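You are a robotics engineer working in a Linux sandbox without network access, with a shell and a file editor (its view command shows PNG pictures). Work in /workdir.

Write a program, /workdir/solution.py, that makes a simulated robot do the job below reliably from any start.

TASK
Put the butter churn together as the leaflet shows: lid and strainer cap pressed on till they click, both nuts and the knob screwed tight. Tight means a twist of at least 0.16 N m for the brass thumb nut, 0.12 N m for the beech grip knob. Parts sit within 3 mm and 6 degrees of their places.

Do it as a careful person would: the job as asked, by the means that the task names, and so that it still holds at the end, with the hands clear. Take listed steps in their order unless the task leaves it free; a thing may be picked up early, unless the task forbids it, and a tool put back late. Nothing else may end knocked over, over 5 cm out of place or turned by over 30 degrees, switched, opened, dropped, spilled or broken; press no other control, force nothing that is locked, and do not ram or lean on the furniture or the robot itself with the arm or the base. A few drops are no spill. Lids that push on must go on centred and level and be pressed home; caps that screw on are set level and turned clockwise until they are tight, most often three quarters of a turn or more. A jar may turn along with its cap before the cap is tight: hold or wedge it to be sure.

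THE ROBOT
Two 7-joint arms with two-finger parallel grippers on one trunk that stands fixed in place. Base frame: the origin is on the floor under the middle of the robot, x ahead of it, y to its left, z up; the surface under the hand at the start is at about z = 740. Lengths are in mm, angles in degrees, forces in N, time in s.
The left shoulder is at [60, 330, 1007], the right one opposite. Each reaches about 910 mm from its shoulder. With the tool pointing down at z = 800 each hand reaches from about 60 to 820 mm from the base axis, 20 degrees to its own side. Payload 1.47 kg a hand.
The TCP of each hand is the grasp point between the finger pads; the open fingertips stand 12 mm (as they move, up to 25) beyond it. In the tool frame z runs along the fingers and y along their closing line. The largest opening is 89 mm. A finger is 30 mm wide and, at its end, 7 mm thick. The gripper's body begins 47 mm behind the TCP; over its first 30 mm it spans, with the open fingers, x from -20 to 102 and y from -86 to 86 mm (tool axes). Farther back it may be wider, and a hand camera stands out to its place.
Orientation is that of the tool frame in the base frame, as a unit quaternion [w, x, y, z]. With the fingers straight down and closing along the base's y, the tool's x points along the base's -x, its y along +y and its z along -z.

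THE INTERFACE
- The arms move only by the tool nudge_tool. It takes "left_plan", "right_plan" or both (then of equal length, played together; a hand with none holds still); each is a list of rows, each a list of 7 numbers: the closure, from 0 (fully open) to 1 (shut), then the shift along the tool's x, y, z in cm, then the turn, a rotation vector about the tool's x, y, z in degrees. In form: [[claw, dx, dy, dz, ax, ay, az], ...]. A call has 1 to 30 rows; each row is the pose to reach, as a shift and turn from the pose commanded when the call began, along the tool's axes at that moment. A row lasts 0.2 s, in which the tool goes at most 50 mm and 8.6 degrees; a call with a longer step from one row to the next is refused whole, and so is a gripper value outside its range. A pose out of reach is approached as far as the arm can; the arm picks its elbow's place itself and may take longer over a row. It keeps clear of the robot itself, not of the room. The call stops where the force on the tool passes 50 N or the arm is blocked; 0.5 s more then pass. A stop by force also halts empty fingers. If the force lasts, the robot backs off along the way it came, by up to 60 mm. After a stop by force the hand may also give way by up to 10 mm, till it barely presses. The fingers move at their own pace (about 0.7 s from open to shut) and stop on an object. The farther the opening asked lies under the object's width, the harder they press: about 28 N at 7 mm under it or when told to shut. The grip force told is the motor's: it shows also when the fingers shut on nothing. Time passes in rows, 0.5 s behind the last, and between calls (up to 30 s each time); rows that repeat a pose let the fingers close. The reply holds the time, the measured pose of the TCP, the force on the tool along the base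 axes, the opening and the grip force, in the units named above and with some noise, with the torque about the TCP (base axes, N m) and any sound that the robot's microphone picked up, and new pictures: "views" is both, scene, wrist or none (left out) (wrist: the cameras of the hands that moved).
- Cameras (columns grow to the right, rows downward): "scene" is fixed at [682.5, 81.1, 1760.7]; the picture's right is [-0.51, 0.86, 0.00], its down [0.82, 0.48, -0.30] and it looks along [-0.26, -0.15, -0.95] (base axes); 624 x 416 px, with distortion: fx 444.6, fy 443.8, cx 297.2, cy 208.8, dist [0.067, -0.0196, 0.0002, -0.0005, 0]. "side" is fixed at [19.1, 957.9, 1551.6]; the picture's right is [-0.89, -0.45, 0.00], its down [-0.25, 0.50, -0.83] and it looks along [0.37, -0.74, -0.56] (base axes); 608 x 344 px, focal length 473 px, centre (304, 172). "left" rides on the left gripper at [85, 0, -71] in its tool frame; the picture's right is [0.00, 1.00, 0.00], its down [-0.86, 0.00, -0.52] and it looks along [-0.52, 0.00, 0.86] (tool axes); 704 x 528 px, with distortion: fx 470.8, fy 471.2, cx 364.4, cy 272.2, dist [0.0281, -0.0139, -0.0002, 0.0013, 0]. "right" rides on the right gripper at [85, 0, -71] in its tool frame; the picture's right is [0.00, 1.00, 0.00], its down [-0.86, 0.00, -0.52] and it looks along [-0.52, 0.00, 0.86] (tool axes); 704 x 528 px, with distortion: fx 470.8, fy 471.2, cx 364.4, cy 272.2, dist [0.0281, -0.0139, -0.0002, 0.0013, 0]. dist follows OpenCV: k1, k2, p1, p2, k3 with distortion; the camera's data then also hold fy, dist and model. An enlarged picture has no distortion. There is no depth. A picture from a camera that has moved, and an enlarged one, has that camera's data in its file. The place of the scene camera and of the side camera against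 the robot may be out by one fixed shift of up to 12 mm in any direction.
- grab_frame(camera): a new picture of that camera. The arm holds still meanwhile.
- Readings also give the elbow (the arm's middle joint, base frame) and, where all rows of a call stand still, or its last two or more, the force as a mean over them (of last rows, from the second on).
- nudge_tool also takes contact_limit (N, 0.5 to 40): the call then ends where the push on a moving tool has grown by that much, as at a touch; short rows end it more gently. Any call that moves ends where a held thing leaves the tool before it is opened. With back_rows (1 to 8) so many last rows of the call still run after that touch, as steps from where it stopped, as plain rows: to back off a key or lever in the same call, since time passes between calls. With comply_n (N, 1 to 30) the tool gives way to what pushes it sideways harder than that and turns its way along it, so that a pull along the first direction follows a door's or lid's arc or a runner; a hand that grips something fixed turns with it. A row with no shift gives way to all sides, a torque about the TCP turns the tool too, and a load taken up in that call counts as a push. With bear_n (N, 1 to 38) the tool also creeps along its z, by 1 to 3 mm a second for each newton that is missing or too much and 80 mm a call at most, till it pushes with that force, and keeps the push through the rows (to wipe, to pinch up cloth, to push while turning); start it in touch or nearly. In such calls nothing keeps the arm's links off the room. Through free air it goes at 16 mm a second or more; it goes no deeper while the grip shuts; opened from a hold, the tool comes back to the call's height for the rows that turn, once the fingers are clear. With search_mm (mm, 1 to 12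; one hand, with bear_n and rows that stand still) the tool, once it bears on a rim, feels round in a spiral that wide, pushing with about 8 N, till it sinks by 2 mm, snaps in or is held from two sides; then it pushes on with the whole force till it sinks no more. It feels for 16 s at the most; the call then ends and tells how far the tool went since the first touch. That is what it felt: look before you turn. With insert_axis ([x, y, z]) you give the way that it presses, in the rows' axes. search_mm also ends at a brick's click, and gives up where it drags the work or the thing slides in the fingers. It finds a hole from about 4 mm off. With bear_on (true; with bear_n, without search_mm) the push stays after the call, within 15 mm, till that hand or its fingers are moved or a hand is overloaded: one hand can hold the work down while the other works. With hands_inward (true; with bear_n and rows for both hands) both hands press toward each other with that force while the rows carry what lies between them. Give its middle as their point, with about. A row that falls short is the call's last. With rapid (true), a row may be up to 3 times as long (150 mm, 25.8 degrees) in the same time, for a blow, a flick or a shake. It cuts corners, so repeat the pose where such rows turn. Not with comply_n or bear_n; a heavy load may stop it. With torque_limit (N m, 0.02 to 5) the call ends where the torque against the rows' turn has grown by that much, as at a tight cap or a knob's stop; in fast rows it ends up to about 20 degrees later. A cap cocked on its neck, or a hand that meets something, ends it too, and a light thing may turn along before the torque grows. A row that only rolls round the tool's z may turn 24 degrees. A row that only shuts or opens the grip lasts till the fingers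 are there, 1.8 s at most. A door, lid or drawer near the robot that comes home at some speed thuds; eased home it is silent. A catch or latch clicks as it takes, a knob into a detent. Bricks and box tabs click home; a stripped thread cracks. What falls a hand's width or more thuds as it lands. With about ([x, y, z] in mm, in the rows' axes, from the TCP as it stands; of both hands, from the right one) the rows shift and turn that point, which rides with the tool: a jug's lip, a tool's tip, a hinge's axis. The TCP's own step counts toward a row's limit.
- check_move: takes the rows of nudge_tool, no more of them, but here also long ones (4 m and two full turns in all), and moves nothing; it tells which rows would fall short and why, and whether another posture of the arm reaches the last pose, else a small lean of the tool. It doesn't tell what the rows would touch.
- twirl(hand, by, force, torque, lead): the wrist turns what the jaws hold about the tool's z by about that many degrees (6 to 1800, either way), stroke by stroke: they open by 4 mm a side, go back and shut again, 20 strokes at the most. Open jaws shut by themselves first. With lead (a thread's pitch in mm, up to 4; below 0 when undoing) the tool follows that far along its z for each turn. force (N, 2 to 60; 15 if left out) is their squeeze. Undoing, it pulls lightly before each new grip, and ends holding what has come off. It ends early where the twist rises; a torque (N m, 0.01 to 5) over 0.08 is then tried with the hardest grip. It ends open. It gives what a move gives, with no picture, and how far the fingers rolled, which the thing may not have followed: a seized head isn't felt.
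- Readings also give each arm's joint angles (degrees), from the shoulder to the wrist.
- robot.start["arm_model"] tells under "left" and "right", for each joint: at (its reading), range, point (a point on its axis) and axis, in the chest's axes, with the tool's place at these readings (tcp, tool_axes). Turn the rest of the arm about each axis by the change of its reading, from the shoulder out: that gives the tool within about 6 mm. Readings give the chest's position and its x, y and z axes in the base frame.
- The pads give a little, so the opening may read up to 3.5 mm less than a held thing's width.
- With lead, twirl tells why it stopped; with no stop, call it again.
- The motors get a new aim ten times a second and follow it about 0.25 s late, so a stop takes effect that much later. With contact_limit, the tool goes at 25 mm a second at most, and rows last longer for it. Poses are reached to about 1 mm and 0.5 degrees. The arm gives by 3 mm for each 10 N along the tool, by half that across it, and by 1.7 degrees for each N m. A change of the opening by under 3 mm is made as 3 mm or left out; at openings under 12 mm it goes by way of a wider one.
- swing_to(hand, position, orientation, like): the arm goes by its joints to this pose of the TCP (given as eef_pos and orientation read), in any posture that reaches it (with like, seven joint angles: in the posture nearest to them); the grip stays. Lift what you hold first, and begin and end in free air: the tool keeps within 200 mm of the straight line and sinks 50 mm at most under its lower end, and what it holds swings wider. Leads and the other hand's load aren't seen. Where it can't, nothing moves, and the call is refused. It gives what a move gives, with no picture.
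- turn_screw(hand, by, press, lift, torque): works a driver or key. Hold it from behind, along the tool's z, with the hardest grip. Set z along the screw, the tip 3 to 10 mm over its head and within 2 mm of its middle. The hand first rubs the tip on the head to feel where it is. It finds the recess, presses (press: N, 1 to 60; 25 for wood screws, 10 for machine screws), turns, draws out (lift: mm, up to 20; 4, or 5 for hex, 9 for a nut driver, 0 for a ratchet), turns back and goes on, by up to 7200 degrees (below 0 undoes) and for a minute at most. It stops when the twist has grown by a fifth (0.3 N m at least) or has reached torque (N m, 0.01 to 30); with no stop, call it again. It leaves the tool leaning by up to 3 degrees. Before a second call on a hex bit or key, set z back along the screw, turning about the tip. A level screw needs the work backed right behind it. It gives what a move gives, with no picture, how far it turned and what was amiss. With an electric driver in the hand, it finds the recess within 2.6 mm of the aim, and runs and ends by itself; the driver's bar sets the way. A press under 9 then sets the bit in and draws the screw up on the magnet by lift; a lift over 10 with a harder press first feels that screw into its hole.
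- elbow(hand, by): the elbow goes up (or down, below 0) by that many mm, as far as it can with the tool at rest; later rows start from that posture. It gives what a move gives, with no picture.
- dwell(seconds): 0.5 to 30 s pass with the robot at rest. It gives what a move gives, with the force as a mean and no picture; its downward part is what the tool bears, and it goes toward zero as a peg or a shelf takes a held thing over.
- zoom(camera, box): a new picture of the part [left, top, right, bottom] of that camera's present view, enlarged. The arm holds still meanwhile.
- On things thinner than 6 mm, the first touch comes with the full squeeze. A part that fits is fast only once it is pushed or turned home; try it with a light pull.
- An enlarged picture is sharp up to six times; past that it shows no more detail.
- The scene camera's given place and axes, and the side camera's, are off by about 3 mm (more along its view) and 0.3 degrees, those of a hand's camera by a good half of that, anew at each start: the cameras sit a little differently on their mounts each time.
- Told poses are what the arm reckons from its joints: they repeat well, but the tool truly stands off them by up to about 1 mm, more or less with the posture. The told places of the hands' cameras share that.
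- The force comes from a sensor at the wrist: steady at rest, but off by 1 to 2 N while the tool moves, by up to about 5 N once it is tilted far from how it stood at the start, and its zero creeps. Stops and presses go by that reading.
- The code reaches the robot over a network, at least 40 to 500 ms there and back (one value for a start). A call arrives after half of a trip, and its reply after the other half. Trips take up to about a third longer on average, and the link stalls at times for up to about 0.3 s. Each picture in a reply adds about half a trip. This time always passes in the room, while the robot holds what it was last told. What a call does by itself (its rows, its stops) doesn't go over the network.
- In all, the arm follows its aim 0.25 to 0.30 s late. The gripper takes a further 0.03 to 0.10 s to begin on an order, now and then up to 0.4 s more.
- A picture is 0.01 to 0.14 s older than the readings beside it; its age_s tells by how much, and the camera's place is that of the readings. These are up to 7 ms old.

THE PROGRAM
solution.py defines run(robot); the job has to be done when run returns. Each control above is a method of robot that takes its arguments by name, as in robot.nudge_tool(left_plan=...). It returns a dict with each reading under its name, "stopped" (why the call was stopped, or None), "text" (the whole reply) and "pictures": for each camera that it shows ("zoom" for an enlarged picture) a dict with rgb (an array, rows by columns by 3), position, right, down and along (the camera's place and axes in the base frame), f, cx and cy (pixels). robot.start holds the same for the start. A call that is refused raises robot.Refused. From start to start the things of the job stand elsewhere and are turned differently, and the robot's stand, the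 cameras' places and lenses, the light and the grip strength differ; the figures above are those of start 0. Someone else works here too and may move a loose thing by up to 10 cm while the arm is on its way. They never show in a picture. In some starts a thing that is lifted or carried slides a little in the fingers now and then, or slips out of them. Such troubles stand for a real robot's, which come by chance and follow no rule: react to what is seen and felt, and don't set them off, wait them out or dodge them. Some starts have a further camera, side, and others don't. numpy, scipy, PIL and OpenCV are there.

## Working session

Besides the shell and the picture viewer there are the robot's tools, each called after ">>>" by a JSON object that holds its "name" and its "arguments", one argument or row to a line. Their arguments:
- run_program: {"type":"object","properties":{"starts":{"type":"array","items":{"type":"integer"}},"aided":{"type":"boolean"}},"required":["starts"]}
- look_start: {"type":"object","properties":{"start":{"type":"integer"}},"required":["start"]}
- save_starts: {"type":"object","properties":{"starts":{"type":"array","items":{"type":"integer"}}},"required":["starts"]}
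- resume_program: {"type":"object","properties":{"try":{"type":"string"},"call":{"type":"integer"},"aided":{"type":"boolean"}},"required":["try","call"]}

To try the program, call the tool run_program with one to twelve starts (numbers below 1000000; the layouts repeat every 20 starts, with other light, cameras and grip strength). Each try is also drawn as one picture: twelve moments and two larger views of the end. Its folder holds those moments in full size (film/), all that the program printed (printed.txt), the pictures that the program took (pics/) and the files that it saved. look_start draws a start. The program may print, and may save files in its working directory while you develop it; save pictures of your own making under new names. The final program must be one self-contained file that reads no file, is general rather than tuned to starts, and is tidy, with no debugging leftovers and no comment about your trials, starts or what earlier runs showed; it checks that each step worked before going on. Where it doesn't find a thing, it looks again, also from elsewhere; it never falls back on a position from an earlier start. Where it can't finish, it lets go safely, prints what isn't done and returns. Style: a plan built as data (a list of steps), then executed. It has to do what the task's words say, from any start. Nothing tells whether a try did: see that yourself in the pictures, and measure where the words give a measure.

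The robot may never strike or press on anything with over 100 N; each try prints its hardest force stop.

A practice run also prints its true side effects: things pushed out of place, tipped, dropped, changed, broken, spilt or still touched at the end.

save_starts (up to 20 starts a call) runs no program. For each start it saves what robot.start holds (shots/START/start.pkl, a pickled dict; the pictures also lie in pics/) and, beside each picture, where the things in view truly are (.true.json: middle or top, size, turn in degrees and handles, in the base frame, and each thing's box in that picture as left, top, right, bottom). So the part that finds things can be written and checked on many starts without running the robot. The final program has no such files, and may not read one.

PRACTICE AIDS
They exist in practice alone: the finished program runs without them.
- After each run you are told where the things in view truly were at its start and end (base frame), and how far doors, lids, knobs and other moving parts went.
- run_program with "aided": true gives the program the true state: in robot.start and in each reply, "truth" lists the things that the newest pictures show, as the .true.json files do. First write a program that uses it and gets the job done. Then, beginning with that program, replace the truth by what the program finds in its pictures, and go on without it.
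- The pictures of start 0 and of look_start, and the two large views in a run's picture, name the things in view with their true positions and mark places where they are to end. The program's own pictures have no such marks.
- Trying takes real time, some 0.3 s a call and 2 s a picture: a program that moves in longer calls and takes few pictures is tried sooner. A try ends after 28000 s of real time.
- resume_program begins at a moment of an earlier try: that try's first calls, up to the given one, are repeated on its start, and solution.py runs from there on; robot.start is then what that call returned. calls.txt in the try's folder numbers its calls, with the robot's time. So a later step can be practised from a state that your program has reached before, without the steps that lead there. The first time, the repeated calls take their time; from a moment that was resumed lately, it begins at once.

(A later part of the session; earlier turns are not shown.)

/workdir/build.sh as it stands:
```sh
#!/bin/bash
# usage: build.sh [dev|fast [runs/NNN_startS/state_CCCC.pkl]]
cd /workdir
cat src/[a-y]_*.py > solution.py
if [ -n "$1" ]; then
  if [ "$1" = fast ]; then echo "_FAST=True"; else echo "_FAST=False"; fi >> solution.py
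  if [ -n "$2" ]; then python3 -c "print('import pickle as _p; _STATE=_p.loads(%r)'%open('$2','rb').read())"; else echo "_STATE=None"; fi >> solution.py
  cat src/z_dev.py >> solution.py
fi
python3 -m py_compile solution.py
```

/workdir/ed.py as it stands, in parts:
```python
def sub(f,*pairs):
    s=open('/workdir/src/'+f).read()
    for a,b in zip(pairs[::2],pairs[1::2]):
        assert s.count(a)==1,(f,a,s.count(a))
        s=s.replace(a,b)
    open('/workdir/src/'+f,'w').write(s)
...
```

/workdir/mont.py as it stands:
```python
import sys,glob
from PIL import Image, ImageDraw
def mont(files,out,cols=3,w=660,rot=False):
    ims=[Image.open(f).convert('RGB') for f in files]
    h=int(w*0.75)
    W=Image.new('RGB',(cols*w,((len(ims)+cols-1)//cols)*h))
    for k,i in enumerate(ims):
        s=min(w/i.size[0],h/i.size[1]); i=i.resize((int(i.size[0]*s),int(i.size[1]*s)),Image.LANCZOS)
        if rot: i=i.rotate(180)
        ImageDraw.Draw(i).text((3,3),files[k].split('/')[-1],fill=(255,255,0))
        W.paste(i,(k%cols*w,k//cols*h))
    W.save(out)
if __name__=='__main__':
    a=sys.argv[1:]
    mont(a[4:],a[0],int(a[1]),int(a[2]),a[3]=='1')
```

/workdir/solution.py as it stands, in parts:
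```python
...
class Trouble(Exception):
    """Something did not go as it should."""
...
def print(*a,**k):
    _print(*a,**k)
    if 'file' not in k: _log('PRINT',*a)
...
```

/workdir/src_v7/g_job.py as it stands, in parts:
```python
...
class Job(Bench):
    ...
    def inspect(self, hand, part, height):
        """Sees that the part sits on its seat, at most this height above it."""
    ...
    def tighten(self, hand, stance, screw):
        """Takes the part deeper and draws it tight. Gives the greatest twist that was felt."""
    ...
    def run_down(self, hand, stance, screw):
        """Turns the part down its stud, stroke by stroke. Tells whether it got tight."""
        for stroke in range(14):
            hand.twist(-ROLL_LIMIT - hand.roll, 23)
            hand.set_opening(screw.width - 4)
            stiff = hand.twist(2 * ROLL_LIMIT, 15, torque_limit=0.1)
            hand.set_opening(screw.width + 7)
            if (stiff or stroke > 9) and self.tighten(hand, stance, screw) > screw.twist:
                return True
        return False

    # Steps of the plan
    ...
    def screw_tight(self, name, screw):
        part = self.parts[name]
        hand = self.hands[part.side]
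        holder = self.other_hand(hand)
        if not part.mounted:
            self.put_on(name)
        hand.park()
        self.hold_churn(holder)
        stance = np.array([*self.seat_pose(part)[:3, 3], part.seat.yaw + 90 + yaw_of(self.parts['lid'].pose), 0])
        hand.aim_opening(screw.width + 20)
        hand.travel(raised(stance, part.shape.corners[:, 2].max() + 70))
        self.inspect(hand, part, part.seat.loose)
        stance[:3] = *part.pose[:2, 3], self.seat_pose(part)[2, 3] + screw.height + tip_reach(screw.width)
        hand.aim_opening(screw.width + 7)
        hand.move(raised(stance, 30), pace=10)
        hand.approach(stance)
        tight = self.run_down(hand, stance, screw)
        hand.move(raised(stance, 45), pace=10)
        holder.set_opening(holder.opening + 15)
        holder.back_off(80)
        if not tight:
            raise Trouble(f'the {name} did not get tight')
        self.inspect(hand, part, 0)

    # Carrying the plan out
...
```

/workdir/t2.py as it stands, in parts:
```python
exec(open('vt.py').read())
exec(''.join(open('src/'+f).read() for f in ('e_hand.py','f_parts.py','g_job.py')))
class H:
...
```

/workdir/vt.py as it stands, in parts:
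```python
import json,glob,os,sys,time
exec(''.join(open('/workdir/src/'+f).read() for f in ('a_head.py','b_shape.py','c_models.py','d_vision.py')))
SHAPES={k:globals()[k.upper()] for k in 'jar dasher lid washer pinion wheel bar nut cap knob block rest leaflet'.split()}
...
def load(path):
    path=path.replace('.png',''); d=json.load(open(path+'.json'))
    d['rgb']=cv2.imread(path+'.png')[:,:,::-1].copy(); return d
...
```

```bash
cd /workdir && ./build.sh && (python3 -m pyflakes solution.py; python3 -m pycodestyle --max-line-length=120 solution.py) 2>&1 | head; awk 'length>120' solution.py; grep -n -B3 -A2 '^# ------' solution.py; python3 - <<'E'
import ast,re
src=open('solution.py').read(); t=ast.parse(src)
names=[]
for n in ast.walk(t):
    if isinstance(n,(ast.FunctionDef,ast.ClassDef)): names.append(n.name)
for n in t.body:
    if isinstance(n,ast.Assign):
        for x in ast.walk(n.targets[0]):
            if isinstance(x,ast.Name): names.append(x.id)
for n in ast.walk(t):
    if isinstance(n,ast.Attribute) and isinstance(n.ctx,ast.Store): names.append(n.attr)
print([n for n in set(names) if len(re.findall(r'\b'+n+r'\b',src))<2])
E
```

```text
python3.13: No module named pyflakes
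python3.13: No module named pycodestyle
13-from scipy.spatial import ConvexHull
14-from scipy.spatial.transform import Rotation
15-
16:# ---------------------------------------------------------------- poses
17-
18-
--
56-inverse = np.linalg.inv
57-norm = np.linalg.norm
58-
59:# ---------------------------------------------------------------- shapes
60-
61-
--
252-        points[0] = points[0][np.abs(points[0][:, 1]) > opening / 2 - 1]
253-    return np.vstack(points)
254-
255:# ---------------------------------------------------------------- vision
256-
257-
--
453-def best_fit(shape, fits):
454-    pose, score = max(fits, key=lambda found: found[1], default=(None, 0))
455-    return pose if score > shape.share else None
456:# ---------------------------------------------------------------- hands
457-
458-DOWN = np.diag([-1.0, 1, -1, 1])
--
744-        return seen is not None
745-
746-
747:# ---------------------------------------------------------------- the parts
748-
749-AROUND, FINELY, HALVES = tuple(range(0, 360, 30)), tuple(range(0, 360, 10)), (90, 270)
--
1138-        first = next(index for index, room in enumerate(rooms) if room >= max(rooms) - 0.2 * abs(max(rooms)))
1139-        return stances[first], rooms[first]
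1140-
1141:# ---------------------------------------------------------------- the job
1142-
1143-# Where a part is tried, one after the other, if it bears on the rim of its seat.
[]
```

View /workdir/runs/071_start303/film.png

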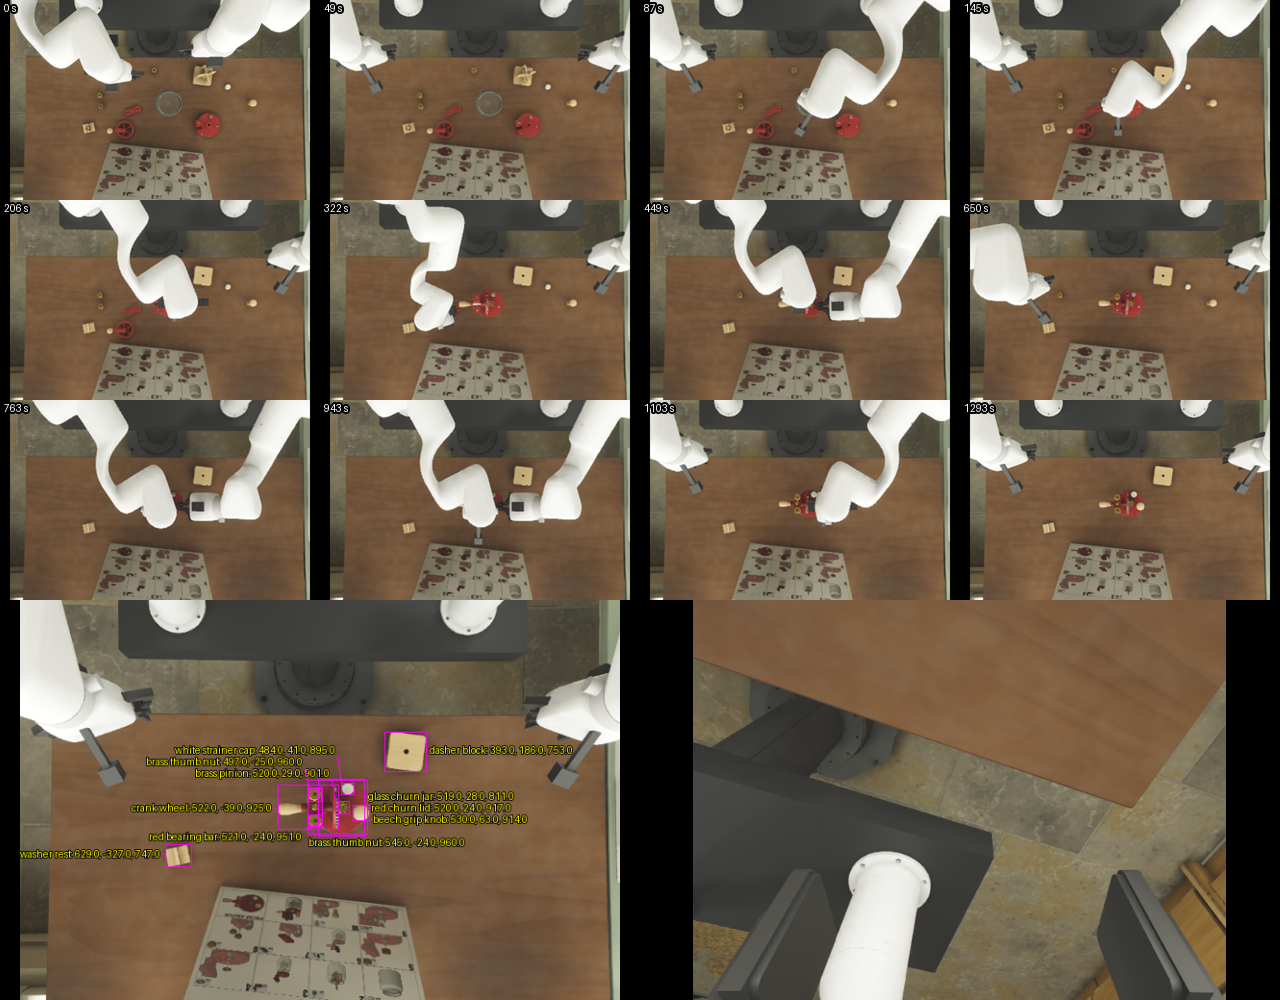

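```bash
cd /workdir && python3 - <<'E'
from ed import *
sub('g_job.py', '''        """Turns the part down its stud, stroke by stroke. Tells whether it got tight."""
        for stroke in range(14):''', '''        """Turns the part down its stud, stroke by stroke, till it is tight. Gives the twist it then took."""
        twist = 0.0
        for stroke in range(14):''',
'''            if (stiff or stroke > 9) and self.tighten(hand, stance, screw) > screw.twist:
                return True
        return False
''', '''            if stiff or stroke > 9:
                twist = self.tighten(hand, stance, screw)
                if twist > screw.twist:
                    break
        return twist
''',
'''        tight = self.run_down(hand, stance, screw)
''', '''        twist = self.run_down(hand, stance, screw)
''',
'''        if not tight:
            raise Trouble(f'the {name} did not get tight')
        self.inspect(hand, part, 0)
''', '''        if twist <= screw.twist:
            raise Trouble(f'the {name} did not get tight')
        self.inspect(hand, part, 0)
        print(f'The {name} is tight at {twist:.2f} N m.')
''')
import glob
for f in sorted(glob.glob('src/[a-y]_*.py')):
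    s=open(f).read().strip('\n')+'\n'
    if not f.endswith('a_head.py'): s='\n\n'+s
    open(f,'w').write(s)
E
./build.sh && python3 - <<'E'
import re
s=open('/workdir/solution.py').read()
print(len(s.splitlines()), [i for i,l in enumerate(s.splitlines(),1) if len(l)>120 or l!=l.rstrip()], s.count('\n\n\n\n'))
E
grep -n -B3 -A2 '^# ------' solution.py | head -60; cp solution.py final_candidate_1.py
```

```text
1657 [] 0
13-from scipy.spatial import ConvexHull
14-from scipy.spatial.transform import Rotation
15-
16:# ---------------------------------------------------------------- poses
17-
18-
--
57-norm = np.linalg.norm
58-
59-
60:# ---------------------------------------------------------------- shapes
61-
62-
--
254-    return np.vstack(points)
255-
256-
257:# ---------------------------------------------------------------- vision
258-
259-
--
457-    return pose if score > shape.share else None
458-
459-
460:# ---------------------------------------------------------------- hands
461-
462-DOWN = np.diag([-1.0, 1, -1, 1])
--
748-        return seen is not None
749-
750-
751:# ---------------------------------------------------------------- the parts
752-
753-AROUND, FINELY, HALVES = tuple(range(0, 360, 30)), tuple(range(0, 360, 10)), (90, 270)
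--
1143-        return stances[first], rooms[first]
1144-
1145-
1146:# ---------------------------------------------------------------- the job
1147-
1148-# Where a part is tried, one after the other, if it bears on the rim of its seat.
```

>>> {"name": "run_program", "arguments": {
  "starts": [225,226,227,228,229,230]
}}

```text
start 225: the program ran to its end; ended at 1342 s after 746 calls; force stops 0; side effects: none; picture: runs/072_start225/film.png
truly, at the start (base frame, mm): glass churn jar middle [462.0, 33.0, 811.0], turned -92.0 degrees; beech dasher middle [443.0, 157.0, 828.0], turned -76.0 degrees; brass washer middle [616.0, -301.0, 755.0], turned -98.0 degrees; brass pinion middle [393.0, -83.0, 748.0], turned -101.0 degrees; crank wheel middle [628.0, -144.0, 795.0], turned -68.0 degrees; red bearing bar middle [533.0, -142.0, 749.0], turned 15.0 degrees; red churn lid middle [596.0, 242.0, 786.0], turned -98.0 degrees; brass thumb nut middle [449.0, -193.0, 748.0], turned -96.0 degrees; brass thumb nut middle [528.0, -256.0, 748.0], turned -117.0 degrees; white strainer cap middle [429.0, 301.0, 748.0], turned -107.0 degrees; beech grip knob middle [603.0, 363.0, 768.0], turned -81.0 degrees; dasher block middle [443.0, 157.0, 753.0], turned -96.0 degrees
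truly, at the end (base frame, mm): glass churn jar middle [462.0, 33.0, 811.0], turned -92.0 degrees; beech dasher middle [462.0, 33.0, 830.0], turned -91.0 degrees; brass washer middle [462.0, 34.0, 892.0], turned -16.0 degrees; brass pinion middle [462.0, 33.0, 901.0], turned 92.0 degrees; crank wheel middle [459.0, -34.0, 925.0], turned 1.0 degrees; red bearing bar middle [460.0, -20.0, 951.0], turned 88.0 degrees; red churn lid middle [462.0, 28.0, 917.0], turned -92.0 degrees; brass thumb nut middle [484.0, -21.0, 960.0], turned -137.0 degrees; brass thumb nut middle [436.0, -19.0, 960.0], turned -27.0 degrees; white strainer cap middle [427.0, 49.0, 895.0], turned 25.0 degrees; beech grip knob middle [475.0, 67.0, 914.0], turned 37.0 degrees; dasher block middle [443.0, 157.0, 753.0], turned -96.0 degrees; washer rest middle [616.0, -301.0, 747.0], turned -98.0 degrees
Trouble: the first nut slipped out of the fingers.
Trouble: the first nut slipped out of the fingers.
Trouble: the first nut slipped out of the fingers.
The first nut is tight at 0.25 N m.
The second nut is tight at 0.22 N m.
The knob is tight at 0.23 N m.
The churn is put together.

start 226: the program ran to its end; ended at 996 s after 554 calls; force stops 0; side effects: none; picture: runs/072_start226/film.png
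truly, at the start (base frame, mm): glass churn jar middle [522.0, -12.0, 811.0], turned -74.0 degrees; beech dasher middle [412.0, 182.0, 828.0], turned -34.0 degrees; brass washer middle [737.0, -296.0, 755.0], turned -80.0 degrees; brass pinion middle [402.0, -29.0, 748.0], turned -63.0 degrees; crank wheel middle [619.0, -201.0, 795.0], turned -75.0 degrees; red bearing bar middle [384.0, -225.0, 749.0], turned 21.0 degrees; red churn lid middle [611.0, 233.0, 786.0], turned -115.0 degrees; brass thumb nut middle [386.0, -156.0, 748.0], turned -62.0 degrees; brass thumb nut middle [543.0, -350.0, 748.0], turned -126.0 degrees; white strainer cap middle [436.0, 360.0, 748.0], turned -103.0 degrees; beech grip knob middle [584.0, 373.0, 768.0], turned -66.0 degrees; dasher block middle [412.0, 182.0, 753.0], turned -54.0 degrees
truly, at the end (base frame, mm): glass churn jar middle [522.0, -11.0, 811.0], turned -74.0 degrees; beech dasher middle [523.0, -11.0, 830.0], turned 0.0 degrees; brass washer middle [523.0, -11.0, 892.0], turned 0.0 degrees; brass pinion middle [523.0, -11.0, 901.0], turned -91.0 degrees; crank wheel middle [523.0, -79.0, 925.0], turned 172.0 degrees; red bearing bar middle [523.0, -64.0, 951.0], turned 90.0 degrees; red churn lid middle [523.0, -16.0, 917.0], turned -89.0 degrees; brass thumb nut middle [547.0, -64.0, 960.0], turned -69.0 degrees; brass thumb nut middle [499.0, -65.0, 960.0], turned -165.0 degrees; white strainer cap middle [487.0, 2.0, 895.0], turned 30.0 degrees; beech grip knob middle [534.0, 23.0, 914.0], turned 58.0 degrees; dasher block middle [411.0, 182.0, 753.0], turned -54.0 degrees
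The first nut is tight at 0.24 N m.
The second nut is tight at 0.24 N m.
The knob is tight at 0.21 N m.
The churn is put together.

start 227: the program ran to its end; ended at 1285 s after 597 calls; force stops 0; side effects: none; picture: runs/072_start227/film.png
truly, at the start (base frame, mm): glass churn jar middle [512.0, 25.0, 811.0], turned -62.0 degrees; beech dasher middle [427.0, 218.0, 828.0], turned -54.0 degrees; brass washer middle [614.0, -311.0, 755.0], turned -110.0 degrees; brass pinion middle [416.0, -173.0, 748.0], turned -51.0 degrees; crank wheel middle [603.0, -167.0, 795.0], turned -74.0 degrees; red bearing bar middle [440.0, -288.0, 749.0], turned 33.0 degrees; red churn lid middle [614.0, 217.0, 786.0], turned -82.0 degrees; brass thumb nut middle [483.0, -202.0, 748.0], turned -114.0 degrees; brass thumb nut middle [553.0, -308.0, 748.0], turned -104.0 degrees; white strainer cap middle [422.0, 350.0, 748.0], turned -108.0 degrees; beech grip knob middle [588.0, 382.0, 768.0], turned -116.0 degrees; dasher block middle [427.0, 218.0, 753.0], turned -74.0 degrees; washer rest middle [614.0, -311.0, 747.0], turned -110.0 degrees
truly, at the end (base frame, mm): glass churn jar middle [513.0, 25.0, 811.0], turned -62.0 degrees; beech dasher middle [513.0, 25.0, 830.0], turned -1.0 degrees; brass washer middle [513.0, 25.0, 892.0], turned -14.0 degrees; brass pinion middle [513.0, 24.0, 901.0], turned -1.0 degrees; crank wheel middle [514.0, -43.0, 925.0], turned 149.0 degrees; red bearing bar middle [514.0, -28.0, 951.0], turned 90.0 degrees; red churn lid middle [513.0, 20.0, 917.0], turned -90.0 degrees; brass thumb nut middle [537.0, -28.0, 960.0], turned -151.0 degrees; brass thumb nut middle [489.0, -28.0, 960.0], turned -108.0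 degrees; white strainer cap middle [478.0, 39.0, 895.0], turned 25.0 degrees; beech grip knob middle [525.0, 59.0, 914.0], turned 4.0 degrees; dasher block middle [426.0, 218.0, 753.0], turned -74.0 degrees; washer rest middle [614.0, -311.0, 747.0], turned -110.0 degrees
Trouble: the bearing bar does not go onto its seat.
The first nut is tight at 0.24 N m.
The second nut is tight at 0.27 N m.
The knob is tight at 0.22 N m.
The churn is put together.

start 228: the program ran to its end; ended at 1015 s after 545 calls; force stops 0; side effects: none; picture: runs/072_start228/film.png
truly, at the start (base frame, mm): glass churn jar middle [477.0, 34.0, 811.0], turned -81.0 degrees; beech dasher middle [430.0, 229.0, 828.0], turned -98.0 degrees; brass washer middle [639.0, -344.0, 755.0], turned -65.0 degrees; brass pinion middle [435.0, -122.0, 748.0], turned -71.0 degrees; crank wheel middle [610.0, -169.0, 795.0], turned -59.0 degrees; red bearing bar middle [514.0, -129.0, 749.0], turned -10.0 degrees; red churn lid middle [596.0, 190.0, 786.0], turned -80.0 degrees; brass thumb nut middle [508.0, -265.0, 748.0], turned -73.0 degrees; brass thumb nut middle [483.0, -354.0, 748.0], turned -121.0 degrees; white strainer cap middle [534.0, 296.0, 748.0], turned -78.0 degrees; beech grip knob middle [585.0, 322.0, 768.0], turned -99.0 degrees; dasher block middle [430.0, 229.0, 753.0], turned -118.0 degrees; washer rest middle [639.0, -344.0, 747.0], turned -65.0 degrees
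truly, at the end (base frame, mm): glass churn jar middle [476.0, 34.0, 811.0], turned -82.0 degrees; beech dasher middle [476.0, 34.0, 830.0], turned -89.0 degrees; brass washer middle [476.0, 34.0, 892.0], turned -1.0 degrees; brass pinion middle [477.0, 34.0, 901.0], turned 1.0 degrees; crank wheel middle [475.0, -34.0, 925.0], turned 2.0 degrees; red bearing bar middle [475.0, -19.0, 951.0], turned 89.0 degrees; red churn lid middle [476.0, 29.0, 917.0], turned -91.0 degrees; brass thumb nut middle [451.0, -19.0, 960.0], turned -111.0 degrees; brass thumb nut middle [499.0, -20.0, 960.0], turned -160.0 degrees; white strainer cap middle [442.0, 48.0, 895.0], turned -4.0 degrees; beech grip knob middle [489.0, 67.0, 914.0], turned 18.0 degrees; dasher block middle [430.0, 229.0, 753.0], turned -118.0 degrees; washer rest middle [639.0, -344.0, 747.0], turned -65.0 degrees
Trouble: the dasher is not seen to sit right.
The first nut is tight at 0.23 N m.
The second nut is tight at 0.24 N m.
The knob is tight at 0.19 N m.
The churn is put together.

start 229: the program ran to its end; ended at 1026 s after 537 calls; force stops 0; side effects: none; picture: runs/072_start229/film.png
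truly, at the start (base frame, mm): glass churn jar middle [478.0, 3.0, 811.0], turned -90.0 degrees; beech dasher middle [388.0, 175.0, 828.0], turned -88.0 degrees; brass washer middle [647.0, -302.0, 755.0], turned -82.0 degrees; brass pinion middle [344.0, -104.0, 748.0], turned -108.0 degrees; crank wheel middle [621.0, -122.0, 795.0], turned -80.0 degrees; red bearing bar middle [507.0, -143.0, 749.0], turned 17.0 degrees; red churn lid middle [609.0, 221.0, 786.0], turned -91.0 degrees; brass thumb nut middle [406.0, -190.0, 748.0], turned -108.0 degrees; brass thumb nut middle [536.0, -264.0, 748.0], turned -71.0 degrees; white strainer cap middle [507.0, 246.0, 748.0], turned -96.0 degrees; beech grip knob middle [586.0, 319.0, 768.0], turned -103.0 degrees; dasher block middle [388.0, 175.0, 753.0], turned -108.0 degrees; washer rest middle [647.0, -302.0, 747.0], turned -82.0 degrees; leaflet middle [826.0, 97.0, 873.0], turned -78.0 degrees
truly, at the end (base frame, mm): glass churn jar middle [480.0, 2.0, 811.0], turned -93.0 degrees; beech dasher middle [479.0, 2.0, 830.0], turned -94.0 degrees; brass washer middle [480.0, 2.0, 892.0], turned -19.0 degrees; brass pinion middle [480.0, 2.0, 901.0], turned 87.0 degrees; crank wheel middle [477.0, -65.0, 925.0], turned -1.0 degrees; red bearing bar middle [477.0, -51.0, 951.0], turned 88.0 degrees; red churn lid middle [479.0, -3.0, 917.0], turned -93.0 degrees; brass thumb nut middle [501.0, -52.0, 960.0], turned -118.0 degrees; brass thumb nut middle [453.0, -50.0, 960.0], turned -111.0 degrees; white strainer cap middle [445.0, 18.0, 895.0], turned 38.0 degrees; beech grip knob middle [493.0, 36.0, 914.0], turned 12.0 degrees; dasher block middle [388.0, 176.0, 753.0], turned -108.0 degrees; washer rest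 middle [647.0, -302.0, 747.0], turned -82.0 degrees
The first nut is tight at 0.23 N m.
The second nut is tight at 0.23 N m.
The knob is tight at 0.20 N m.
The churn is put together.

start 230: the program ran to its end; ended at 1374 s after 731 calls; force stops 0; side effects: none; picture: runs/072_start230/film.png
truly, at the start (base frame, mm): glass churn jar middle [490.0, 26.0, 811.0], turned -88.0 degrees; beech dasher middle [376.0, 220.0, 828.0], turned -61.0 degrees; brass washer middle [622.0, -249.0, 755.0], turned -102.0 degrees; brass pinion middle [474.0, -122.0, 748.0], turned -88.0 degrees; crank wheel middle [604.0, -132.0, 795.0], turned -73.0 degrees; red bearing bar middle [384.0, -198.0, 749.0], turned -11.0 degrees; red churn lid middle [629.0, 220.0, 786.0], turned -83.0 degrees; brass thumb nut middle [510.0, -251.0, 748.0], turned -101.0 degrees; brass thumb nut middle [442.0, -341.0, 748.0], turned -75.0 degrees; white strainer cap middle [588.0, 326.0, 748.0], turned -93.0 degrees; beech grip knob middle [515.0, 301.0, 768.0], turned -82.0 degrees; dasher block middle [376.0, 220.0, 753.0], turned -81.0 degrees; washer rest middle [622.0, -249.0, 747.0], turned -102.0 degrees
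truly, at the end (base frame, mm): glass churn jar middle [491.0, 26.0, 811.0], turned -88.0 degrees; beech dasher middle [491.0, 26.0, 830.0], turned -1.0 degrees; brass washer middle [491.0, 26.0, 892.0], turned 14.0 degrees; brass pinion middle [491.0, 26.0, 901.0], turned 86.0 degrees; crank wheel middle [492.0, -42.0, 925.0], turned 179.0 degrees; red bearing bar middle [492.0, -27.0, 951.0], turned -89.0 degrees; red churn lid middle [491.0, 21.0, 917.0], turned -89.0 degrees; brass thumb nut middle [468.0, -27.0, 960.0], turned -137.0 degrees; brass thumb nut middle [516.0, -27.0, 960.0], turned -81.0 degrees; white strainer cap middle [456.0, 39.0, 895.0], turned 42.0 degrees; beech grip knob middle [502.0, 60.0, 914.0], turned 49.0 degrees; dasher block middle [376.0, 220.0, 753.0], turned -81.0 degrees; washer rest middle [622.0, -249.0, 747.0], turned -102.0 degrees
The first nut is tight at 0.22 N m.
Trouble: the second nut slipped out of the fingers.
Trouble: the second nut slipped out of the fingers.
Trouble: the second nut slipped out of the fingers.
The second nut is tight at 0.25 N m.
The knob is tight at 0.19 N m.
The churn is put together.
```

```bash
cd /workdir; ls runs/072_start225 | head; head -5 runs/072_start225/calls.txt | cut -c1-300; grep -n -i "left the tool" runs/072_start225/calls.txt runs/072_start230/calls.txt | cut -c1-300; cat pk.py
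```

```text
calls.txt
film
film.png
pics
printed.txt
solution.py
1 5.3 s nudge_tool
2 6.5 s nudge_tool
3 7.6 s nudge_tool
4 9.1 s nudge_tool
5 10.4 s nudge_tool
import sys,glob,re
# pk.py RUN call call ... -> picture files of these calls
def pic(run,n):
    d=glob.glob('/workdir/runs/%s*'%run)[0]
    calls=[l.split() for l in open(d+'/calls.txt')]
    k=sum(1 for c in calls if c[0].isdigit() and int(c[0])<=n and c[3] in('zoom','grab_frame'))
    fs=[f for f in sorted(glob.glob(d+'/pics/*.png'),key=lambda f:int(f.split('/')[-1].split('_')[0])) if not f.split('/')[-1].startswith('000')]
    return fs[k-1]
if __name__=='__main__':
    a=sys.argv[1:]; run=None
    for x in a:
        if '_' in x: run=x
        else: print(pic(run,int(x)))
```

```bash
cd /workdir && cat > /tmp/cams.py <<'E'
import sys,glob,json
d=glob.glob('/workdir/runs/%s*'%sys.argv[1])[0]
calls=[l.split() for l in open(d+'/calls.txt')]
pc=[c for c in calls if c[0].isdigit() and c[3] in('zoom','grab_frame')]
fs=[f for f in sorted(glob.glob(d+'/pics/*.png'),key=lambda f:int(f.split('/')[-1].split('_')[0])) if not f.split('/')[-1].startswith('000')]
a,b=int(sys.argv[2]),int(sys.argv[3])
out=[]
for c,f in zip(pc,fs):
    if a<=int(c[0])<=b:
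        j=json.load(open(f[:-4]+'.json'))
        out.append('%s(%s)%s%s'%(c[0],f.split('/')[-1][:3],'G' if c[3]=='grab_frame' else '',[round(x) for x in j['position']]))
print(' '.join(out).replace(', ',','))
E
python3 /tmp/cams.py 072_start225 190 460; echo; python3 /tmp/cams.py 072_start227 170 270; echo; python3 /tmp/cams.py 072_start228 30 90
```

```text
194(231)[544,-22,1109] 195(232)[544,-22,1109] 199(237)[546,-25,1042] 203(241)[546,-24,1086] 204(242)[546,-24,1086] 211(249)[601,-214,898] 214(253)[602,-214,840] 226(266)G[684,-201,1201] 227(267)[684,-201,1201] 228(268)[684,-201,1201] 229(269)[684,-201,1201] 230(270)[684,-201,1201] 231(271)[684,-201,1201] 237(278)[521,-168,898] 240(281)[523,-167,840] 253(295)G[520,-215,1200] 254(296)[520,-215,1200] 255(297)[520,-215,1200] 256(298)[520,-215,1200] 257(299)[520,-215,1200] 258(300)[520,-215,1200] 259(301)[520,-215,1200] 260(302)[520,-215,1200] 261(303)[520,-215,1200] 262(304)[520,-215,1200] 263(305)[520,-215,1200] 264(306)[520,-215,1200] 265(307)[520,-215,1200] 266(308)[520,-215,1200] 267(309)[520,-215,1200] 268(311)[520,-215,1200] 269(312)[520,-215,1200] 270(313)[520,-215,1200] 271(314)[520,-215,1200] 274(317)G[257,-298,1201] 275(318)[257,-298,1201] 276(319)[257,-298,1201] 277(320)[257,-298,1201] 278(321)[257,-298,1201] 279(322)[257,-298,1201] 280(323)[257,-298,1201] 281(324)[257,-298,1201] 282(325)[257,-298,1201] 283(326)[257,-298,1201] 284(327)[257,-298,1201] 287(331)G[335,-21,1201] 288(332)[335,-21,1201] 292(336)[581,-266,863] 306(351)G[255,-298,1201] 307(352)[255,-298,1201] 308(353)[255,-298,1201] 309(354)[255,-298,1201] 310(355)[255,-298,1201] 311(356)[255,-298,1201] 312(357)[255,-298,1201] 313(358)[255,-298,1201] 314(359)[255,-298,1201] 315(360)[255,-298,1201] 316(361)[255,-298,1201] 317(362)[255,-298,1201] 320(366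)G[336,-21,1202] 321(367)[336,-21,1202] 328(374)[578,-266,864] 346(394)[578,-138,862] 364(413)[606,-241,899] 367(416)[606,-243,841] 373(422)[521,-20,1105] 374(423)[520,-20,1105] 378(427)[521,-21,1061] 382(432)[520,-22,1102] 383(433)[520,-22,1102] 389(439)[482,243,964] 395(445)[520,-23,1112] 396(446)[520,-23,1112]

171(207)[512,-139,993] 175(212)[514,-220,992] 176(213)[514,-220,992] 182(219)[487,-360,900] 185(223)[486,-360,839] 191(229)[594,-25,1110] 192(230)[594,-25,1110] 196(235)[598,-28,1062] 200(239)[598,-27,1040] 203(242)[598,-28,1110] 204(243)[598,-28,1110] 208(248)[598,-26,1040] 214(254)G[306,-190,1203] 215(255)[306,-190,1203] 216(256)[306,-190,1203] 217(257)[306,-190,1203] 218(258)[306,-190,1203] 232(274)[440,-194,901] 235(277)[439,-195,840] 241(284)[598,-27,1108] 242(285)[598,-27,1108] 246(289)[597,-26,1042] 250(293)[598,-27,1086] 251(294)[598,-27,1086] 256(300)[627,-352,898] 262(306)[638,-307,840] 268(312)[575,-26,1107] 269(313)[575,-26,1107]

30(038)G[305,190,1201] 32(040)G[305,190,1200] 33(041)[305,190,1200] 34(042)[305,190,1200] 35(044)[305,190,1200] 36(045)[305,190,1200] 37(046)[305,190,1200] 38(047)[305,190,1200] 42(053)[511,201,1051] 45(057)[512,202,964] 51(064)[563,19,1120] 52(065)[563,19,1121] 56(071)[563,19,966] 60(076)[563,20,1037] 61(077)[563,20,1037] 69(087)G[685,200,1200] 70(088)[685,200,1200] 71(089)[685,200,1200] 72(090)[685,200,1200] 73(091)[685,200,1200] 74(092)[685,200,1200] 75(094)[685,200,1200] 76(095)[685,200,1200] 77(096)[685,200,1200] 78(098)[685,200,1200] 81(101)[689,157,972] 84(105)[689,157,879] 90(112)[561,101,1091]
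```

```bash
cd /workdir && p=runs/072_start227/pics; q=runs/072_start228/pics; python3 mont.py /tmp/m1.png 4 400 0 $p/229_*.png $p/230_*.png $p/235_*.png $p/239_*.png $p/242_*.png $p/248_*.png $p/289_*.png $p/294_*.png $q/064_*.png $q/071_*.png $q/076_*.png $q/077_*.png; sed -n 186,214p runs/072_start227/calls.txt | tr '\n' ';'
```

```text
186 366.2 s nudge_tool;187 368.8 s nudge_tool;188 371.5 s nudge_tool;189 374.4 s nudge_tool;190 375.9 s nudge_tool;191 376.2 s zoom;192 376.9 s zoom;193 378.9 s nudge_tool;194 381.2 s nudge_tool;195 384.2 s nudge_tool;196 384.6 s zoom;197 386.5 s nudge_tool;198 388.0 s nudge_tool;199 392.9 s nudge_tool;200 393.3 s zoom;201 396.8 s nudge_tool;202 398.3 s nudge_tool;203 398.7 s zoom;204 399.3 s zoom;205 401.2 s nudge_tool;206 403.6 s nudge_tool;207 409.5 s nudge_tool;208 409.9 s zoom;209 413.5 s nudge_tool;210 415.0 s nudge_tool;211 418.7 s nudge_tool;212 422.2 s nudge_tool;213 423.7 s nudge_tool;214 424.0 s grab_frame;
```

View /tmp/m1.png

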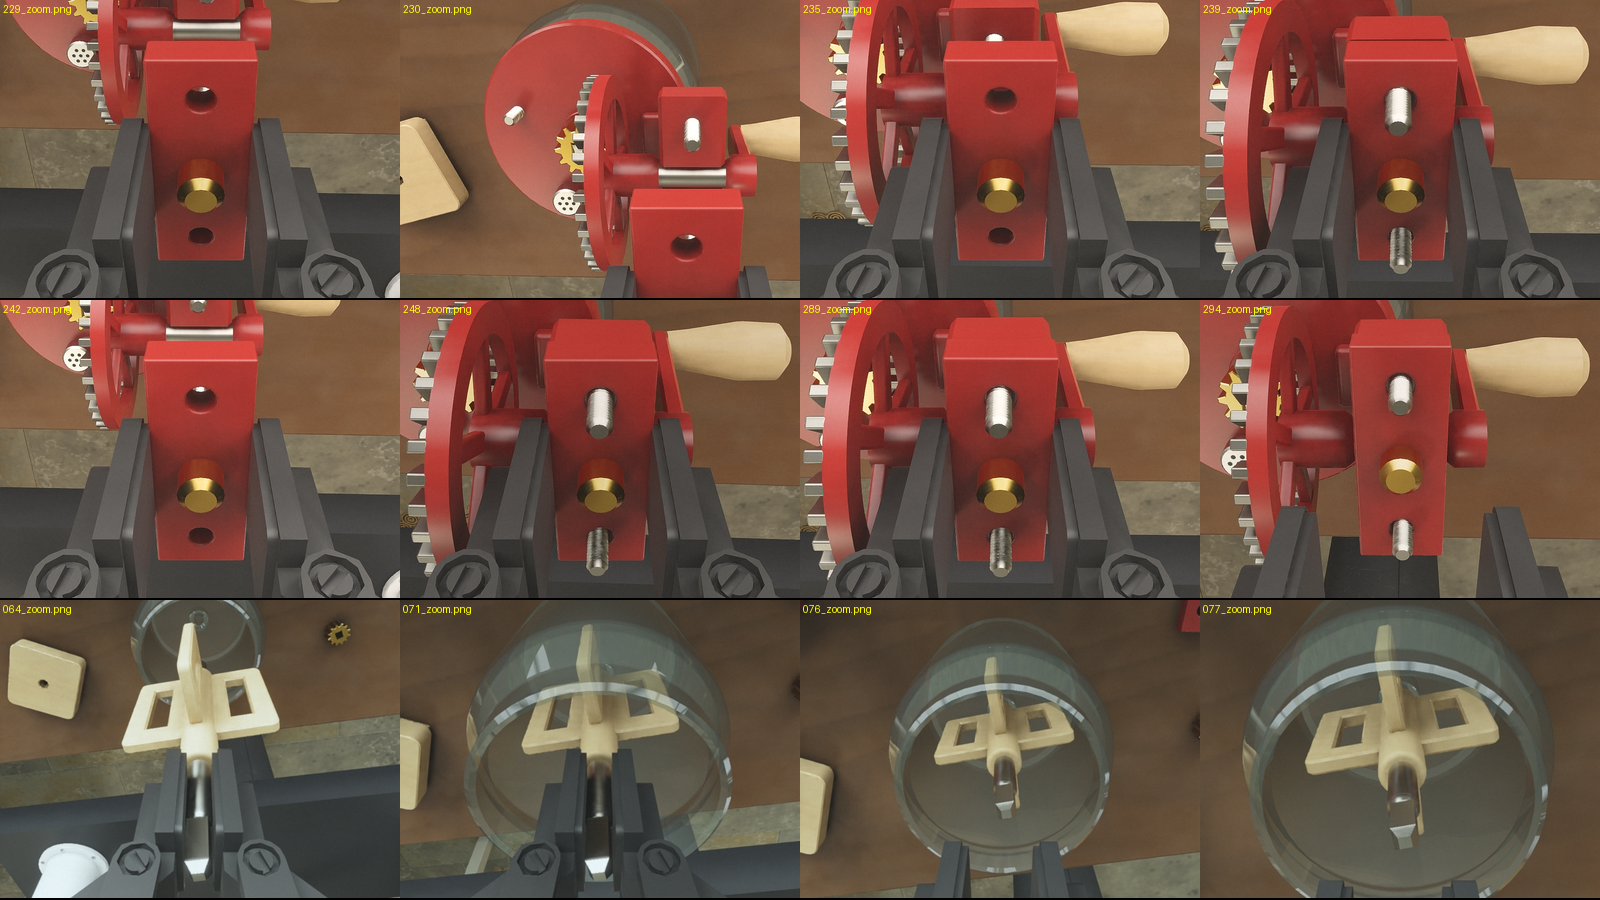

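```bash
cd /workdir && ./build.sh fast && echo "del PLAN[11:]" >> solution.py
```

```text
(no output)
```

>>> {"name": "run_program", "arguments": {
  "starts": [225,227,228,230],
  "aided": true
}}

```text
start 225: the program ran to its end; ended at 438 s after 264 calls; force stops 0; side effects: none; picture: runs/073_start225/film.png
truly, at the start (base frame, mm): glass churn jar middle [462.0, 33.0, 811.0], turned -92.0 degrees; beech dasher middle [443.0, 157.0, 828.0], turned -76.0 degrees; brass washer middle [616.0, -301.0, 755.0], turned -98.0 degrees; brass pinion middle [393.0, -83.0, 748.0], turned -101.0 degrees; crank wheel middle [628.0, -144.0, 795.0], turned -68.0 degrees; red bearing bar middle [533.0, -142.0, 749.0], turned 15.0 degrees; red churn lid middle [596.0, 242.0, 786.0], turned -98.0 degrees; brass thumb nut middle [449.0, -193.0, 748.0], turned -96.0 degrees; brass thumb nut middle [528.0, -256.0, 748.0], turned -117.0 degrees; white strainer cap middle [429.0, 301.0, 748.0], turned -107.0 degrees; beech grip knob middle [603.0, 363.0, 768.0], turned -81.0 degrees; dasher block middle [443.0, 157.0, 753.0], turned -96.0 degrees
truly, at the end (base frame, mm): glass churn jar middle [462.0, 33.0, 811.0], turned -92.0 degrees; beech dasher middle [462.0, 33.0, 830.0], turned -90.0 degrees; brass pinion middle [462.0, 33.0, 901.0], turned 91.0 degrees; crank wheel middle [460.0, -35.0, 925.0], turned 171.0 degrees; red bearing bar middle [461.0, -20.0, 951.0], turned 88.0 degrees; red churn lid middle [462.0, 28.0, 917.0], turned -91.0 degrees; brass thumb nut middle [437.0, -20.0, 966.0], turned -132.0 degrees; brass thumb nut middle [485.0, -21.0, 966.0], turned -148.0 degrees; white strainer cap middle [429.0, 301.0,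 748.0], turned -107.0 degrees; beech grip knob middle [603.0, 363.0, 768.0], turned -81.0 degrees; dasher block middle [443.0, 157.0, 753.0], turned -96.0 degrees; washer rest middle [616.0, -301.0, 747.0], turned -98.0 degrees
The churn is put together.

start 227: the program ran to its end; ended at 512 s after 266 calls; force stops 0; side effects: none; picture: runs/073_start227/film.png
truly, at the start (base frame, mm): glass churn jar middle [512.0, 25.0, 811.0], turned -62.0 degrees; beech dasher middle [427.0, 218.0, 828.0], turned -54.0 degrees; brass washer middle [614.0, -311.0, 755.0], turned -110.0 degrees; brass pinion middle [416.0, -173.0, 748.0], turned -51.0 degrees; crank wheel middle [603.0, -167.0, 795.0], turned -74.0 degrees; red bearing bar middle [440.0, -288.0, 749.0], turned 33.0 degrees; red churn lid middle [614.0, 217.0, 786.0], turned -82.0 degrees; brass thumb nut middle [483.0, -202.0, 748.0], turned -114.0 degrees; brass thumb nut middle [553.0, -308.0, 748.0], turned -104.0 degrees; white strainer cap middle [422.0, 350.0, 748.0], turned -108.0 degrees; beech grip knob middle [588.0, 382.0, 768.0], turned -116.0 degrees; dasher block middle [427.0, 218.0, 753.0], turned -74.0 degrees; washer rest middle [614.0, -311.0, 747.0], turned -110.0 degrees
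truly, at the end (base frame, mm): glass churn jar middle [512.0, 24.0, 811.0], turned -61.0 degrees; beech dasher middle [512.0, 24.0, 830.0], turned 2.0 degrees; brass washer middle [512.0, 24.0, 892.0], turned -14.0 degrees; brass pinion middle [512.0, 24.0, 901.0], turned 2.0 degrees; crank wheel middle [514.0, -43.0, 925.0], turned -180.0 degrees; red bearing bar middle [514.0, -28.0, 951.0], turned 92.0 degrees; red churn lid middle [512.0, 20.0, 917.0], turned -89.0 degrees; brass thumb nut middle [537.0, -28.0, 966.0], turned -140.0 degrees; brass thumb nut middle [489.0, -29.0, 966.0], turned -103.0 degrees; white strainer cap middle [422.0, 350.0, 748.0], turned -108.0 degrees; beech grip knob middle [588.0, 382.0, 768.0], turned -116.0 degrees; dasher block middle [426.0, 218.0, 753.0], turned -74.0 degrees; washer rest middle [614.0, -311.0, 747.0], turned -110.0 degrees
The churn is put together.

start 228: the program ran to its end; ended at 427 s after 257 calls; force stops 0; side effects: none; picture: runs/073_start228/film.png
truly, at the start (base frame, mm): glass churn jar middle [477.0, 34.0, 811.0], turned -81.0 degrees; beech dasher middle [430.0, 229.0, 828.0], turned -98.0 degrees; brass washer middle [639.0, -344.0, 755.0], turned -65.0 degrees; brass pinion middle [435.0, -122.0, 748.0], turned -71.0 degrees; crank wheel middle [610.0, -169.0, 795.0], turned -59.0 degrees; red bearing bar middle [514.0, -129.0, 749.0], turned -10.0 degrees; red churn lid middle [596.0, 190.0, 786.0], turned -80.0 degrees; brass thumb nut middle [508.0, -265.0, 748.0], turned -73.0 degrees; brass thumb nut middle [483.0, -354.0, 748.0], turned -121.0 degrees; white strainer cap middle [534.0, 296.0, 748.0], turned -78.0 degrees; beech grip knob middle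 [585.0, 322.0, 768.0], turned -99.0 degrees; dasher block middle [430.0, 229.0, 753.0], turned -118.0 degrees; washer rest middle [639.0, -344.0, 747.0], turned -65.0 degrees
truly, at the end (base frame, mm): glass churn jar middle [476.0, 33.0, 811.0], turned -82.0 degrees; beech dasher middle [476.0, 33.0, 830.0], turned -89.0 degrees; brass pinion middle [477.0, 34.0, 901.0], turned 2.0 degrees; crank wheel middle [478.0, -34.0, 925.0], turned 10.0 degrees; red bearing bar middle [477.0, -19.0, 951.0], turned 91.0 degrees; red churn lid middle [477.0, 28.0, 917.0], turned -89.0 degrees; brass thumb nut middle [453.0, -20.0, 966.0], turned -103.0 degrees; brass thumb nut middle [501.0, -20.0, 966.0], turned -150.0 degrees; white strainer cap middle [534.0, 296.0, 748.0], turned -78.0 degrees; beech grip knob middle [585.0, 322.0, 768.0], turned -99.0 degrees; dasher block middle [430.0, 229.0, 753.0], turned -118.0 degrees; washer rest middle [639.0, -344.0, 747.0], turned -65.0 degrees
The churn is put together.

start 230: the program ran to its end; ended at 418 s after 262 calls; force stops 0; side effects: none; picture: runs/073_start230/film.png
truly, at the start (base frame, mm): glass churn jar middle [490.0, 26.0, 811.0], turned -88.0 degrees; beech dasher middle [376.0, 220.0, 828.0], turned -61.0 degrees; brass washer middle [622.0, -249.0, 755.0], turned -102.0 degrees; brass pinion middle [474.0, -122.0, 748.0], turned -88.0 degrees; crank wheel middle [604.0, -132.0, 795.0], turned -73.0 degrees; red bearing bar middle [384.0, -198.0, 749.0], turned -11.0 degrees; red churn lid middle [629.0, 220.0, 786.0], turned -83.0 degrees; brass thumb nut middle [510.0, -251.0, 748.0], turned -101.0 degrees; brass thumb nut middle [442.0, -341.0, 748.0], turned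 -75.0 degrees; white strainer cap middle [588.0, 326.0, 748.0], turned -93.0 degrees; beech grip knob middle [515.0, 301.0, 768.0], turned -82.0 degrees; dasher block middle [376.0, 220.0, 753.0], turned -81.0 degrees; washer rest middle [622.0, -249.0, 747.0], turned -102.0 degrees
truly, at the end (base frame, mm): glass churn jar middle [490.0, 25.0, 811.0], turned -88.0 degrees; beech dasher middle [490.0, 25.0, 830.0], turned 0.0 degrees; brass washer middle [490.0, 25.0, 892.0], turned 17.0 degrees; brass pinion middle [490.0, 25.0, 901.0], turned 90.0 degrees; crank wheel middle [492.0, -42.0, 925.0], turned -180.0 degrees; red bearing bar middle [492.0, -27.0, 951.0], turned -89.0 degrees; red churn lid middle [490.0, 20.0, 917.0], turned -89.0 degrees; brass thumb nut middle [468.0, -28.0, 966.0], turned -130.0 degrees; brass thumb nut middle [516.0, -27.0, 966.0], turned -104.0 degrees; white strainer cap middle [588.0, 326.0, 748.0], turned -93.0 degrees; beech grip knob middle [515.0, 301.0, 768.0], turned -82.0 degrees; dasher block middle [376.0, 219.0, 753.0], turned -81.0 degrees; washer rest middle [622.0, -249.0, 747.0], turned -102.0 degrees
The churn is put together.
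```

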